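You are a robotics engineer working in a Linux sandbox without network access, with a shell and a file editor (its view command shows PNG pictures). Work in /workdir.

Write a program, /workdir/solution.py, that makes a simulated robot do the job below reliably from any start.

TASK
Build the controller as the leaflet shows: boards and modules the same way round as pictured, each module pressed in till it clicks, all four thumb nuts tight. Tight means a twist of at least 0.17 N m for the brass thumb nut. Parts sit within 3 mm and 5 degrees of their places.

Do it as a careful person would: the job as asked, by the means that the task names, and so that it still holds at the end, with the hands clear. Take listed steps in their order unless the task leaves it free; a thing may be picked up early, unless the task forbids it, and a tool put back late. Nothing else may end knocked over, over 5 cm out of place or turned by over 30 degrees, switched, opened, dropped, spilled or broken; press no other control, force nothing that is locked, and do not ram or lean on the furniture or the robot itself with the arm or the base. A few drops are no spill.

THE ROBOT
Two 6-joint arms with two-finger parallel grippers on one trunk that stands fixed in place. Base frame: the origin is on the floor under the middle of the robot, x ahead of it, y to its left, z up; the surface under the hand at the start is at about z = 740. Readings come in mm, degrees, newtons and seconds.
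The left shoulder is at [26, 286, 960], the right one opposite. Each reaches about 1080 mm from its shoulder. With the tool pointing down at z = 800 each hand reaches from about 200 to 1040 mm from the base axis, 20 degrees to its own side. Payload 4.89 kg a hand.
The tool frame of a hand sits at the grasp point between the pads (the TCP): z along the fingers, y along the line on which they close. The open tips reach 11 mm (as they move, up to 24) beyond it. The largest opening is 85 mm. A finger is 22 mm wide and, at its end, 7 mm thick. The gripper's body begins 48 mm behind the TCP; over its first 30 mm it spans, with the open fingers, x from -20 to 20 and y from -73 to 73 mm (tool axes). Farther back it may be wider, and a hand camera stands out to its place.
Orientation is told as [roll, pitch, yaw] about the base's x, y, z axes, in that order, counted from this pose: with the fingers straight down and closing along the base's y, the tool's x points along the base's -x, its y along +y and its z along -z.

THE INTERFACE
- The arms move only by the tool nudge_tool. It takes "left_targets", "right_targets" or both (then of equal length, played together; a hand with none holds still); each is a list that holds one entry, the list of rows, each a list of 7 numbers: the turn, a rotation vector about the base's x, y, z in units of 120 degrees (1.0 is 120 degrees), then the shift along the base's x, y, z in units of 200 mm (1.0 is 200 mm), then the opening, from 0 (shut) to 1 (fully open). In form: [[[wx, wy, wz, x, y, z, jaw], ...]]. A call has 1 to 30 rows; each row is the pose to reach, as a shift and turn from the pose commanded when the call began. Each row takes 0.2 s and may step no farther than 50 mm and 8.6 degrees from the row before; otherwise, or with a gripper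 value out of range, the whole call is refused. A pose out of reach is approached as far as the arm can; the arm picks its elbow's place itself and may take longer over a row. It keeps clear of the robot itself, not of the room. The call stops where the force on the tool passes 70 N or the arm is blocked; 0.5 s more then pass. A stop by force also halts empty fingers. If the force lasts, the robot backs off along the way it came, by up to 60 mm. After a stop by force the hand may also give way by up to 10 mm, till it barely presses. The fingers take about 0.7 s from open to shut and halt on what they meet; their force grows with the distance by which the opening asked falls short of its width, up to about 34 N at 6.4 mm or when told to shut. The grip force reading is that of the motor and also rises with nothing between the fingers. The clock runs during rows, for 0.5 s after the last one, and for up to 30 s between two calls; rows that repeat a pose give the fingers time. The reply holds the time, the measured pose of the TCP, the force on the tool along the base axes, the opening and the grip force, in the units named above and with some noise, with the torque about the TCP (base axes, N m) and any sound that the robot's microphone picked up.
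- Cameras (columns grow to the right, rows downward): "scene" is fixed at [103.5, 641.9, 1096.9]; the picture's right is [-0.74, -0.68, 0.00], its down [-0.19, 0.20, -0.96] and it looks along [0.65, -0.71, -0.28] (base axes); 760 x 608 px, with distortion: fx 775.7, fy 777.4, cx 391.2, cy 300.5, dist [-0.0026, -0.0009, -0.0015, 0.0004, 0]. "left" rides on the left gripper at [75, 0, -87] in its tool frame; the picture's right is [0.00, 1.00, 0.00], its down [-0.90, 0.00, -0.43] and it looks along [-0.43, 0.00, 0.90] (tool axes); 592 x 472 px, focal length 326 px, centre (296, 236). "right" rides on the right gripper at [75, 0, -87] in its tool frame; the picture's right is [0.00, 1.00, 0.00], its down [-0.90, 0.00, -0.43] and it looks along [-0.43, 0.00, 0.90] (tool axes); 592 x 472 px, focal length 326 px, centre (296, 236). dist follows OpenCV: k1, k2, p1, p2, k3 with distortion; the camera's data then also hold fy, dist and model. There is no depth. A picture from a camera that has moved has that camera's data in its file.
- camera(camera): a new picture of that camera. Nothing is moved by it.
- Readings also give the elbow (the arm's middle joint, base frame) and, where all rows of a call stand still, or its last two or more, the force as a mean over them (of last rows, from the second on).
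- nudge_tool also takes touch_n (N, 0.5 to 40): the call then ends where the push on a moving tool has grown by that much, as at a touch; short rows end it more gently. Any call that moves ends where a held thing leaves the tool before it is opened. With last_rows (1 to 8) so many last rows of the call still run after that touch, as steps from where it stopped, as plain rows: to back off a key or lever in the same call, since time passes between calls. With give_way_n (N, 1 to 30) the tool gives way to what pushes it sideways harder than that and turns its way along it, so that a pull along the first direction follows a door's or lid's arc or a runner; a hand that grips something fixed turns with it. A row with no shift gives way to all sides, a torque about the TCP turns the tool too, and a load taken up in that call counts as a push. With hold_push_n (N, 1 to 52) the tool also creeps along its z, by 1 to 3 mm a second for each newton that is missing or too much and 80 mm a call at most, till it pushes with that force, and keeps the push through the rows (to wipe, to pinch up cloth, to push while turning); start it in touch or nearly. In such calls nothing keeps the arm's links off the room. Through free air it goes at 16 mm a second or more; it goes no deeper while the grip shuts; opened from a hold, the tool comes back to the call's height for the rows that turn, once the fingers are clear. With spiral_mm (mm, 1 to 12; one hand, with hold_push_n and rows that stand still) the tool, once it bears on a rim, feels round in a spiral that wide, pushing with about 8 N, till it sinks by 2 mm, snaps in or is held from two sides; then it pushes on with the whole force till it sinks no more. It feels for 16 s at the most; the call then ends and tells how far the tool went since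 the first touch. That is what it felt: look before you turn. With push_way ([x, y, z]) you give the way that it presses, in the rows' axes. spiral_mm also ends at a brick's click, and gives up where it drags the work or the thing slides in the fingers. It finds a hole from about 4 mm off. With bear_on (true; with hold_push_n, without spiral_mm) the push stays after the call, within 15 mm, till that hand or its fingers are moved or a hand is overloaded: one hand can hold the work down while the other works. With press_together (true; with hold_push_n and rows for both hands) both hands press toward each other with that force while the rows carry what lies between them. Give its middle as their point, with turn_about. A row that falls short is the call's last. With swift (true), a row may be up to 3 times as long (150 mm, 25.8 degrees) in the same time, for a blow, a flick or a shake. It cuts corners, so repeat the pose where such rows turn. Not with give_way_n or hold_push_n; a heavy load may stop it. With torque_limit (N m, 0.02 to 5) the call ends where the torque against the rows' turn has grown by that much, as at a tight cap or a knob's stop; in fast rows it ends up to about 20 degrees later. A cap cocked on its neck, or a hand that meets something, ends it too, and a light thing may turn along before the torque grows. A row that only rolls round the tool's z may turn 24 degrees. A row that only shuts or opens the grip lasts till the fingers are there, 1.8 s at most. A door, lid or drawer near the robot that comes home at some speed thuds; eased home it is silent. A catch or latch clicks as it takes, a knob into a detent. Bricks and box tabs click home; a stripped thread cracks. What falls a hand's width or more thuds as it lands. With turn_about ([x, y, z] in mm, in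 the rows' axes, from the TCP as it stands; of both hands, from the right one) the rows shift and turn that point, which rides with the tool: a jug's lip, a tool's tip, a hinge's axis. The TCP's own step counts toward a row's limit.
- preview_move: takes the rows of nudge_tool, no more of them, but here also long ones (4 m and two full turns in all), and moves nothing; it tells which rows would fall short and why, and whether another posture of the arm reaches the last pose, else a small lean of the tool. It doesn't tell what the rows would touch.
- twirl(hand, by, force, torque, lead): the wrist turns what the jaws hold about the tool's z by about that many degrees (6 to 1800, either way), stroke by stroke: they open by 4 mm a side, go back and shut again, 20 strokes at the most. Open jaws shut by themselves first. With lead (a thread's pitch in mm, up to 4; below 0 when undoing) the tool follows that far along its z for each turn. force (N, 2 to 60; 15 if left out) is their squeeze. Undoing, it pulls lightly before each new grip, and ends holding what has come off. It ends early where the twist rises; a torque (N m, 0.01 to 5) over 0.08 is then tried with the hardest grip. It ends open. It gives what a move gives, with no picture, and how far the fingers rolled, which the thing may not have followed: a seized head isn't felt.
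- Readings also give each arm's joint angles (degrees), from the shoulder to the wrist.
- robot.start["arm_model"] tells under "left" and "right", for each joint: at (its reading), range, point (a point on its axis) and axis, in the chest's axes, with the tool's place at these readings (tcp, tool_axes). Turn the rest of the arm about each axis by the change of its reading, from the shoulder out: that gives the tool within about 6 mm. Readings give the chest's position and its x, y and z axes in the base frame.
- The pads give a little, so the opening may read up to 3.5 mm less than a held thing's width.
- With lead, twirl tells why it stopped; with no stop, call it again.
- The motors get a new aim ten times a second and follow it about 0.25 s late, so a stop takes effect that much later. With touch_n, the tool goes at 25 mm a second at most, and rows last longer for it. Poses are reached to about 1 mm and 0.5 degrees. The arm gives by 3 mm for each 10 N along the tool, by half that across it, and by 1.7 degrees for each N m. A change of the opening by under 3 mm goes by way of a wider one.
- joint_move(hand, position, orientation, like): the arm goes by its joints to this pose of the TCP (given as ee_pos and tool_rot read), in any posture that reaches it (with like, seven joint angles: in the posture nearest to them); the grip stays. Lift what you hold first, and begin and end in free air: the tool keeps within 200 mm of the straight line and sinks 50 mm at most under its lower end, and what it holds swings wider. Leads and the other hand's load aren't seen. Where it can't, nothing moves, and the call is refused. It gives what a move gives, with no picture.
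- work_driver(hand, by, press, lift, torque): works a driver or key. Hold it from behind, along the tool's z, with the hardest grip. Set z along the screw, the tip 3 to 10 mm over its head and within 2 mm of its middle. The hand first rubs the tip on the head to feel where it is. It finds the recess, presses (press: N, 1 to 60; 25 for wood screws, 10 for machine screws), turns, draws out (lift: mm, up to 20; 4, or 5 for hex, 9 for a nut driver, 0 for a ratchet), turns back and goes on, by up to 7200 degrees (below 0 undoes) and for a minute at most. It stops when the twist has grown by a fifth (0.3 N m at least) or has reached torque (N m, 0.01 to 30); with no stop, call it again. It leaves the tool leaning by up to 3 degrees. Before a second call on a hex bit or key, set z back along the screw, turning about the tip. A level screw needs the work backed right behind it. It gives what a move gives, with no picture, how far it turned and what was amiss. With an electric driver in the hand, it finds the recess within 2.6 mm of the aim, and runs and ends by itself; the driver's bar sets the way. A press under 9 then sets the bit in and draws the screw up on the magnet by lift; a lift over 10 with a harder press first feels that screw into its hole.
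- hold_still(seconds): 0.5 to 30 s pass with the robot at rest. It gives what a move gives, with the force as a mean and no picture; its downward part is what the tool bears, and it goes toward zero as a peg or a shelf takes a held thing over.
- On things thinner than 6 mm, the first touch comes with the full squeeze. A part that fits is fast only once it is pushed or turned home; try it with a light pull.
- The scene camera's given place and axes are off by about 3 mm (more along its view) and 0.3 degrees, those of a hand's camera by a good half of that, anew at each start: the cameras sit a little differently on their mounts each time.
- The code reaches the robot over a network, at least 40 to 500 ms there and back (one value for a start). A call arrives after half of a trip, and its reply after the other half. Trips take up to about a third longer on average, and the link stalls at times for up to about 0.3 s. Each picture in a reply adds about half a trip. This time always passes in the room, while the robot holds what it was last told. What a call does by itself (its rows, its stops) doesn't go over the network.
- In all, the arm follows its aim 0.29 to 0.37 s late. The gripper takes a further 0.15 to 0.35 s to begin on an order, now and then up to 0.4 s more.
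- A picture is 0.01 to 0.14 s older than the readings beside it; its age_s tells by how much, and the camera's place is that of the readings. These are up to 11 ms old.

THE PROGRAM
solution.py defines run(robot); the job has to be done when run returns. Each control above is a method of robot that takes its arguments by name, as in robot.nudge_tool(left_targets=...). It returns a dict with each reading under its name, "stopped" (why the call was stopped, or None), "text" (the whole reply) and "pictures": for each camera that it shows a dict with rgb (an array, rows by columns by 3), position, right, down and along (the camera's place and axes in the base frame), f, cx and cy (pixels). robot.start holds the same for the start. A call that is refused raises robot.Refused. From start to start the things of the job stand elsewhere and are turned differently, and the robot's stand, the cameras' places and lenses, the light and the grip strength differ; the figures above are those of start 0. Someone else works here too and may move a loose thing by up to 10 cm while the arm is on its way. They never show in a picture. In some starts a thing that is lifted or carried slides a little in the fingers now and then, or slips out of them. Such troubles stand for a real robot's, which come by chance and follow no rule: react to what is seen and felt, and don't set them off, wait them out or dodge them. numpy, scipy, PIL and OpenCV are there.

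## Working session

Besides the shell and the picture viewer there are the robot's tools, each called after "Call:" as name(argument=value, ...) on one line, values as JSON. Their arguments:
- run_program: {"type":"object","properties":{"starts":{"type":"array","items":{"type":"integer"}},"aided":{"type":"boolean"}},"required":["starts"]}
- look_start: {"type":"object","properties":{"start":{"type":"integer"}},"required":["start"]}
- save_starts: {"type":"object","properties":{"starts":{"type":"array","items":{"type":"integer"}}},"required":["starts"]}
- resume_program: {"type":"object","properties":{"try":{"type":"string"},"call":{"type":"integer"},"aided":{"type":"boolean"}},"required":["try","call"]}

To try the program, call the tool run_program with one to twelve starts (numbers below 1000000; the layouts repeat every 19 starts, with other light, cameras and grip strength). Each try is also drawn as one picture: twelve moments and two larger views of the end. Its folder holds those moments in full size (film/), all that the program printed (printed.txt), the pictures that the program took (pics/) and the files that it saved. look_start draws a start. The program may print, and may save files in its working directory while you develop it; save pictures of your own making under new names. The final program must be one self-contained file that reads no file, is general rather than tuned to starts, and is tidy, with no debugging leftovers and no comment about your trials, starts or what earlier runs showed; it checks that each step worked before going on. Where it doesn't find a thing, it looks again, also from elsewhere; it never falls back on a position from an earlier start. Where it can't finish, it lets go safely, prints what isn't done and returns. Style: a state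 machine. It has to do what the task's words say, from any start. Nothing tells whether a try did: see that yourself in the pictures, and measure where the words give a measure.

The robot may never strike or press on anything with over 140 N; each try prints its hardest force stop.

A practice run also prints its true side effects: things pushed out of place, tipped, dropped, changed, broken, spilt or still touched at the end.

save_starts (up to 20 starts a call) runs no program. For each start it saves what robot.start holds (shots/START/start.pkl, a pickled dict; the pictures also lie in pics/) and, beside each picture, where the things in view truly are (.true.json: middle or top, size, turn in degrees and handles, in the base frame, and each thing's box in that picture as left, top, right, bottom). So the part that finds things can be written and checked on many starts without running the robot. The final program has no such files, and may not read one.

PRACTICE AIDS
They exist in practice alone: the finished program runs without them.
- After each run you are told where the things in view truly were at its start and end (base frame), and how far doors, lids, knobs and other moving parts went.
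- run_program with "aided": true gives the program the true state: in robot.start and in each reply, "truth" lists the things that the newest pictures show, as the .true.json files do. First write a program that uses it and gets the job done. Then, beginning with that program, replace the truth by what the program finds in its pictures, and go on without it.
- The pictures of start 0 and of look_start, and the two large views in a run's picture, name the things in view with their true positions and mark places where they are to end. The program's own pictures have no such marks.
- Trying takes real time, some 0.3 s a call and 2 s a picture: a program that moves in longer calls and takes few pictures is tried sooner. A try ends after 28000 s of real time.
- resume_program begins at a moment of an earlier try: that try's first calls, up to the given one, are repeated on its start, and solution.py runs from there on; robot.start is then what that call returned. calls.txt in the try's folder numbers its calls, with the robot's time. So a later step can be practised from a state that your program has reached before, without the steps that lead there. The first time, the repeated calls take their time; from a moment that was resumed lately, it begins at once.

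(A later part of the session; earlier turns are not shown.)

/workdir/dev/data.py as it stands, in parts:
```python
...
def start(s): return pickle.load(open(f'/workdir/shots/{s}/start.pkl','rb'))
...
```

View /workdir/v/a.png

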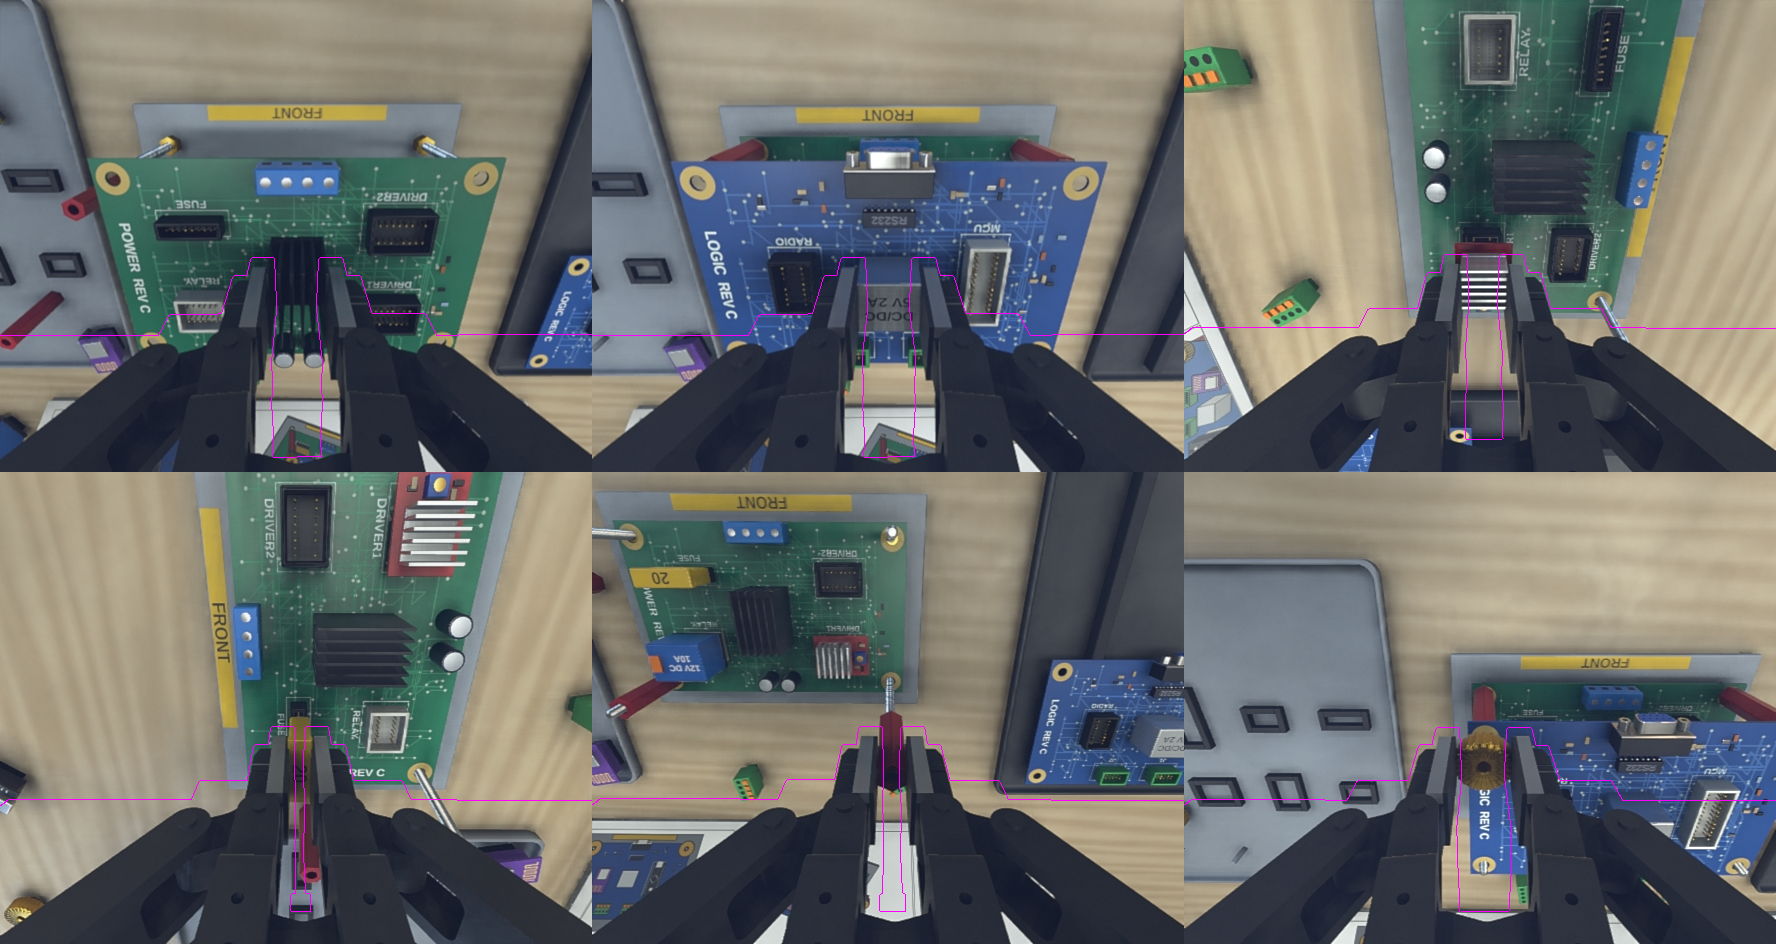

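```bash
cd /workdir && grep -v "^ " runs/005_start0/printed.txt | cut -c1-200 | sed -n 1,60p; python - <<'E'
import pickle
d=pickle.load(open('shots/0/start.pkl','rb'))
for s in ('left','right'):
    m=d['arm_model'][s];print({k:m[k] for k in ('at','range','point','tcp')})
print(d.keys())
E
```

```text
power down t 6.5 cmd [501.6 157.7 778.5] pos [501.1, 158.1, 778.5] [0.0, -0.1, 22.7] F [-0.2, -0.5, 0.4] M [0.0, 0.02, 0.01] w 37.9 0.0 stop None [None]
closed t 8.0 cmd [501.6 157.7 778.5] pos [501.0, 158.1, 778.7] [0.0, -0.1, 22.7] F [0.2, 0.4, -0.3] M [0.0, 0.0, 0.0] w 22.0 33.6 stop None [[-0.08, 0.03, 0.48]]
lifted t 10.1 cmd [501.6 157.7 900. ] pos [500.8, 158.1, 899.8] [0.0, -0.1, 22.7] F [0.5, 0.1, -1.4] M [0.01, 0.02, 0.0] w 22.0 33.7 stop None [None]
hover t 13.7 cmd [667.6  40.2 854.5] pos [668.5, 40.2, 853.9] [-0.3, -0.1, -0.1] F [-0.1, -0.3, -1.7] M [0.01, -0.01, -0.01] w 22.0 34.0 stop None [[-0.05, -0.16, -1.06]]
STOP stopped in row 3 (left hand): the force on the tool changed by as much as was asked; the commanded pose now lies on the row's line, as far along as the tool got
down t 15.4 cmd [668.3  40.3 849.3] pos [668.3, 40.3, 849.3] [-0.2, -0.1, 0.0] F [0.2, 0.2, -1.6] M [0.0, 0.03, 0.02] w 22.0 33.8 stop stopped in row 3 (left hand): the force on the tool changed by as
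open t 17.1 cmd [668.3  40.3 849.3] pos [668.2, 40.2, 849.5] [-0.3, -0.1, -0.1] F [0.3, 0.0, 0.8] M [-0.01, 0.03, -0.02] w 39.9 0.0 stop None [[0.22, 0.08, -0.59]]
drv down t 28.2 cmd [ 652.2 -379.4  778.6] pos [652.2, -379.1, 778.9] [0.1, 0.1, -33.8] F [-0.3, -0.3, 0.5] M [-0.01, 0.01, 0.03] w 34.0 0.1 stop None [None]
closed t 29.6 cmd [ 652.2 -379.4  778.6] pos [652.2, -379.1, 778.9] [0.1, 0.1, -33.8] F [0.5, 1.1, -0.1] M [0.04, 0.01, -0.02] w 18.2 33.8 stop None [[-0.14, -0.06, 0.14]]
lifted t 31.7 cmd [ 652.2 -379.4  900. ] pos [652.5, -378.9, 899.8] [0.1, 0.2, -33.9] F [0.1, -0.1, -0.9] M [0.01, 0.0, 0.03] w 18.2 33.9 stop None [None]
hover t 38.2 cmd [688.6  82.2 808.1] pos [688.8, 82.5, 807.5] [0.1, 0.0, 90.0] F [0.2, 0.0, 0.3] M [0.01, -0.02, -0.04] w 18.2 33.6 stop None [[-0.26, 0.27, -0.45]]
push t 39.9 cmd [688.6  82.2 803.1] pos [688.7, 82.4, 803.8] [0.1, -0.1, 90.0] F [-1.2, -1.6, 2.8] M [-0.02, 0.05, -0.01] w 18.2 33.7 stop None [[-0.57, -0.48, 2.34]]
push t 41.3 cmd [688.6  82.2 801.9] pos [688.7, 82.4, 803.6] [0.1, 0.0, 90.0] F [-1.0, -0.1, 2.5] M [-0.04, 0.06, 0.02] w 18.2 33.4 stop None [[-0.49, -0.35, 3.97]]
push t 42.7 cmd [688.6  82.2 800.7] pos [688.7, 82.4, 803.4] [0.1, 0.0, 90.0] F [-1.8, -0.8, 5.4] M [-0.03, 0.06, -0.02] w 18.2 33.5 stop None [[-1.52, -0.91, 5.69]]
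push t 44.1 cmd [688.6  82.2 799.5] pos [688.7, 82.6, 803.0] [0.1, -0.1, 90.0] F [-1.5, -0.7, 7.0] M [-0.05, 0.07, -0.01] w 18.2 33.8 stop None [[-2.06, -1.66, 7.76]]
push t 45.6 cmd [688.6  82.2 798.3] pos [688.8, 82.5, 802.8] [0.1, -0.1, 90.0] F [-1.3, -1.9, 9.9] M [-0.03, 0.11, 0.0] w 18.2 33.5 stop None [[-2.25, -2.06, 9.61]]
push t 47.0 cmd [688.6  82.2 797.1] pos [689.0, 82.3, 801.2] [0.0, 0.0, 90.0] F [-2.5, -0.7, 7.8] M [-0.07, 0.07, -0.01] w 18.2 33.6 stop None [[-2.2, -1.92, 9.17]]
push t 48.4 cmd [688.6  82.2 795.9] pos [689.0, 82.3, 801.1] [0.1, 0.0, 90.0] F [-2.3, -1.9, 10.1] M [-0.07, 0.14, 0.0] w 18.2 34.0 stop None [[-2.73, -1.72, 10.09]]
push t 49.8 cmd [688.6  82.2 794.7] pos [688.9, 82.4, 798.9] [0.1, 0.0, 90.0] F [-3.0, -0.9, 8.5] M [-0.03, 0.06, -0.03] w 18.2 33.9 stop None ['heard: snap', [-2.27, -1.78, 8.42]]
push t 51.2 cmd [688.6  82.2 793.5] pos [689.0, 82.2, 798.0] [0.1, 0.0, 90.0] F [-2.3, -1.2, 10.2] M [-0.09, 0.13, -0.02] w 18.2 33.2 stop None [[-2.98, -1.63, 9.31]]
push t 52.7 cmd [688.6  82.2 792.3] pos [689.0, 82.2, 798.0] [0.1, 0.1, 90.0] F [-3.7, -1.3, 12.9] M [-0.12, 0.1, 0.0] w 18.2 33.8 stop None [[-2.89, -2.07, 12.23]]
push t 54.1 cmd [688.6  82.2 791.1] pos [689.1, 82.3, 798.0] [0.0, 0.1, 90.0] F [-5.0, -2.5, 14.3] M [-0.13, 0.1, -0.05] w 18.2 34.1 stop None [[-3.52, -2.42, 14.15]]
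push t 55.5 cmd [688.6  82.2 789.9] pos [689.1, 82.3, 797.9] [0.0, 0.1, 90.0] F [-3.4, -2.9, 17.2] M [-0.14, 0.12, 0.0] w 18.2 34.2 stop None [[-4.15, -2.84, 16.19]]
push t 56.9 cmd [688.6  82.2 788.7] pos [689.0, 82.3, 797.9] [-0.1, 0.0, 90.0] F [-3.1, -1.1, 17.3] M [-0.12, 0.1, -0.01] w 18.2 34.1 stop None [[-2.18, -1.31, 17.24]]
push t 58.3 cmd [688.6  82.2 787.5] pos [689.2, 82.3, 797.9] [0.0, 0.1, 90.0] F [-5.6, -2.9, 20.4] M [-0.14, 0.16, 0.0] w 18.2 33.8 stop None [[-5.14, -3.31, 20.07]]
open t 61.5 cmd [688.6  82.2 790.5] pos [689.1, 82.3, 797.9] [0.1, 0.0, 90.0] F [0.5, 0.0, -0.4] M [-0.01, 0.02, 0.02] w 28.1 0.1 stop None [[-0.09, 0.18, 0.39]]
[([668.0, 40.0, 775.0], -90.0, 0, [740.0, 811.0]), ([668.0, 40.0, 771.0], -90.0, 0, [755.0, 787.0]), ([689.0, 82.0, 772.0], -90.0, 0, [759.0, 784.0])]
fuse down t 70.4 cmd [ 603.2 -133.4  782.7] pos [603.1, -133.2, 782.8] [-0.1, 0.1, 28.7] F [0.2, 0.0, 0.9] M [-0.02, 0.01, -0.01] w 25.1 0.1 stop None [None]
closed t 71.8 cmd [ 603.2 -133.4  782.7] pos [603.1, -133.3, 782.9] [-0.1, 0.1, 28.7] F [0.6, 0.2, 0.1] M [-0.01, 0.01, 0.0] w 9.2 34.0 stop None [[-0.06, 0.26, -0.18]]
lifted t 73.7 cmd [ 603.2 -133.4  900. ] pos [602.7, -133.6, 899.5] [-0.1, 0.1, 28.7] F [0.8, -0.1, 0.1] M [0.0, -0.02, 0.03] w 8.6 33.5 stop None [None]
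hover t 79.9 cmd [645.3  -2.8 808.2] pos [645.2, -2.5, 808.4] [0.1, -0.1, -90.0] F [-0.8, 0.7, 0.1] M [0.0, 0.02, 0.01] w 8.6 34.1 stop None [[0.43, 0.05, -0.17]]
push t 81.7 cmd [645.3  -2.8 803.2] pos [645.5, -2.2, 804.1] [0.1, -0.1, -90.0] F [0.1, -0.1, 2.8] M [-0.04, 0.03, 0.01] w 8.6 34.2 stop None [[-0.38, -0.01, 1.99]]
push t 83.1 cmd [645.3  -2.8 802. ] pos [645.3, -2.3, 803.5] [0.1, -0.1, -90.0] F [-1.3, 0.4, 4.6] M [0.0, 0.01, -0.03] w 8.6 33.8 stop None [[-0.45, -0.06, 3.37]]
push t 84.5 cmd [645.3  -2.8 800.8] pos [645.3, -2.3, 803.4] [0.1, -0.1, -90.0] F [-0.8, -0.2, 4.8] M [-0.03, -0.02, 0.01] w 8.6 34.2 stop None [[-0.35, -0.05, 4.52]]
push t 85.9 cmd [645.3  -2.8 799.6] pos [645.4, -2.3, 803.1] [0.1, -0.1, -90.0] F [-2.0, -0.6, 7.6] M [0.03, 0.05, 0.0] w 8.6 33.8 stop None [[-1.14, -0.46, 6.86]]
push t 87.3 cmd [645.3  -2.8 798.4] pos [645.3, -2.4, 801.9] [0.1, -0.2, -90.0] F [-1.6, -0.9, 8.2] M [-0.04, 0.07, -0.01] w 8.6 33.6 stop None [[-1.33, -1.38, 8.2]]
push t 88.8 cmd [645.3  -2.8 797.2] pos [645.3, -2.5, 801.2] [0.1, -0.2, -90.0] F [-0.9, -1.1, 9.6] M [-0.05, 0.06, 0.0] w 8.6 33.6 stop None [[-1.84, -1.0, 9.85]]
push t 90.2 cmd [645.3  -2.8 796. ] pos [645.3, -2.5, 800.9] [0.1, -0.2, -90.0] F [-1.5, -1.4, 11.1] M [-0.02, 0.09, 0.0] w 8.6 33.6 stop None [[-2.36, -1.03, 10.72]]
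push t 91.6 cmd [645.3  -2.8 794.8] pos [645.6, -2.6, 797.9] [0.1, -0.1, -90.0] F [-2.0, -0.8, 9.8] M [-0.06, 0.03, 0.01] w 8.6 33.7 stop None ['heard: snap', [-0.81, -0.59, 7.82]]
push t 93.0 cmd [645.3  -2.8 793.6] pos [645.6, -2.6, 797.8] [0.1, -0.1, -90.0] F [-2.4, -2.0, 11.8] M [-0.03, 0.09, 0.0] w 8.6 33.9 stop None [[-1.85, -0.96, 11.31]]
push t 94.4 cmd [645.3  -2.8 792.4] pos [645.6, -2.6, 797.8] [0.1, -0.1, -90.0] F [-4.0, -1.4, 13.5] M [-0.01, 0.12, -0.02] w 8.6 33.4 stop None [[-2.57, -1.54, 13.73]]
push t 95.8 cmd [645.3  -2.8 791.2] pos [645.7, -2.6, 797.8] [0.1, -0.1, -90.0] F [-3.3, -1.8, 16.6] M [-0.01, 0.09, -0.03] w 8.6 33.9 stop None [[-2.91, -1.81, 15.79]]
push t 97.2 cmd [645.3  -2.8 790. ] pos [645.7, -2.6, 797.7] [0.1, -0.1, -90.0] F [-3.1, -2.5, 17.7] M [0.0, 0.13, 0.0] w 8.6 33.8 stop None [[-3.65, -2.28, 17.77]]
push t 98.7 cmd [645.3  -2.8 788.8] pos [645.8, -2.5, 797.7] [0.1, -0.1, -90.0] F [-4.6, -2.3, 20.3] M [-0.07, 0.14, 0.01] w 8.6 33.4 stop None [[-4.3, -2.61, 20.17]]
push t 100.1 cmd [645.3  -2.8 787.6] pos [645.7, -2.6, 797.7] [0.3, 0.0, -90.0] F [-3.3, -0.2, 21.5] M [0.0, 0.11, 0.01] w 8.6 34.0 stop None [[-2.95, -0.95, 21.33]]
open t 103.7 cmd [645.3  -2.8 790.6] pos [645.7, -2.6, 797.7] [0.3, 0.0, -90.0] F [0.5, 0.1, -0.2] M [-0.01, 0.07, 0.05] w 18.8 0.0 stop None [[0.33, 0.16, 0.08]]
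[([668.0, 40.0, 775.0], -90.0, 0, [740.0, 811.0]), ([669.0, 40.0, 771.0], -90.0, 0, [755.0, 787.0]), ([690.0, 82.0, 772.0], -90.0, 0, [759.0, 784.0]), ([646.0, -3.0, 773.0], -90.0, 0, [759.0, 787.0])]
relay down t 114.1 cmd [ 884.2 -227.6  784.5] pos [884.5, -227.0, 783.9] [0.1, -0.2, 24.7] F [-0.4, -0.4, 0.0] M [0.02, 0.04, 0.03] w 36.7 0.1 stop None [None]
closed t 115.5 cmd [ 884.2 -227.6  784.5] pos [884.5, -227.0, 784.0] [0.1, -0.2, 24.7] F [-0.7, 0.9, -0.1] M [0.02, 0.0, -0.04] w 20.7 33.7 stop None [[0.23, -0.19, 0.1]]
lifted t 117.5 cmd [ 884.2 -227.6  900. ] pos [883.6, -227.7, 900.1] [0.1, -0.2, 24.7] F [0.3, 0.7, -1.4] M [-0.02, 0.02, 0.0] w 20.7 33.7 stop None [None]
hover t 123.7 cmd [688.   -2.8 814. ] pos [687.6, -3.2, 813.8] [0.0, -0.1, -90.0] F [-0.3, 0.2, 0.0] M [0.03, -0.02, 0.03] w 20.7 34.2 stop None [[0.01, -0.07, -0.26]]
push t 125.4 cmd [688.   -2.8 809. ] pos [688.1, -3.0, 809.1] [0.0, -0.1, -90.0] F [-0.1, -0.3, 1.3] M [0.0, 0.02, -0.01] w 20.7 33.4 stop None [[-0.09, -0.12, 1.6]]
push t 126.8 cmd [688.   -2.8 807.8] pos [688.1, -3.0, 808.6] [0.1, -0.1, -90.0] F [-0.8, 0.7, 2.7] M [-0.02, -0.02, 0.0] w 20.7 33.7 stop None [[0.0, -0.4, 2.28]]
push t 128.2 cmd [688.   -2.8 806.6] pos [687.9, -2.8, 808.3] [0.1, -0.1, -90.0] F [0.1, 0.0, 3.4] M [0.0, -0.01, -0.02] w 20.7 34.1 stop None [[-0.15, -0.17, 3.92]]
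push t 129.7 cmd [688.   -2.8 805.4] pos [687.9, -2.8, 807.8] [0.1, -0.1, -90.0] F [0.1, -0.4, 6.1] M [0.01, 0.07, 0.0] w 20.7 33.7 stop None [[-0.59, -0.88, 6.0]]
push t 131.1 cmd [688.   -2.8 804.2] pos [687.9, -2.9, 807.8] [0.1, -0.1, -90.0] F [-0.3, -0.5, 7.2] M [0.0, -0.01, -0.02] w 20.7 33.6 stop None [[-0.75, -0.75, 6.85]]
push t 132.5 cmd [688.   -2.8 803. ] pos [687.9, -2.9, 806.8] [0.1, -0.1, -90.0] F [-1.9, -1.3, 7.5] M [0.01, 0.07, 0.03] w 20.7 34.3 stop None [[-1.09, -0.78, 7.36]]
push t 133.9 cmd [688.   -2.8 801.8] pos [687.9, -2.8, 805.9] [0.1, -0.1, -90.0] F [-2.2, -1.6, 9.9] M [-0.02, 0.07, 0.02] w 20.7 33.9 stop None [[-2.02, -1.33, 9.38]]
push t 135.3 cmd [688.   -2.8 800.6] pos [687.9, -2.8, 805.6] [0.1, -0.1, -90.0] F [-3.1, -1.0, 10.6] M [-0.01, 0.11, 0.01] w 20.7 33.8 stop None [[-2.0, -1.35, 10.65]]
push t 136.8 cmd [688.   -2.8 799.4] pos [687.9, -2.8, 803.0] [0.1, -0.1, -90.0] F [-0.7, -1.2, 8.7] M [-0.02, 0.05, -0.01] w 20.7 34.1 stop None ['heard: snap', [-1.24, -1.15, 7.98]]
{'at': [14.3, 5.56, 0.0, 94.97, 100.55, 89.98, 14.31], 'range': [[-170.0, 170.0], [-95.0, 112.0], [0.0, 0.0], [2.0, 164.0], [-66.0, 273.0], [-170.0, 170.0], [-175.0, 175.0]], 'point': [[60.0, 420.0, 0.0], [25.9, 286.3, 0.0], [25.9, 286.3, 0.0], [98.2, 403.0, 423.0], [471.6, 307.9, 351.4], [440.3, 184.8, 351.4], [537.2, 160.1, 251.4]], 'tcp': [537.2, 160.0, 109.4]}
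{'at': [-20.29, -1.99, 0.0, 108.82, 106.84, 90.0, -20.29], 'range': [[-170.0, 170.0], [-95.0, 112.0], [0.0, 0.0], [2.0, 164.0], [-66.0, 273.0], [-170.0, 170.0], [-175.0, 175.0]], 'point': [[60.0, -420.0, 0.0], [107.9, -290.6, 0.0], [107.9, -290.6, 0.0], [48.6, -408.3, 424.7], [400.5, -538.4, 311.2], [444.6, -419.3, 311.2], [538.4, -454.0, 211.2]], 'tcp': [538.4, -454.0, 69.2]}
dict_keys(['stopped', 'text', 'time', 'left_ee_pos', 'left_tool_rot', 'left_ft_force', 'left_moment', 'left_gripper_width', 'left_gripper_force', 'left_joint angles', 'left_elbow', 'right_ee_pos', 'right_tool_rot', 'right_ft_force', 'right_moment', 'right_gripper_width', 'right_gripper_force', 'right_joint angles', 'right_elbow', 'chest position', 'chest axes', 'pictures', 'arm_model'])
```

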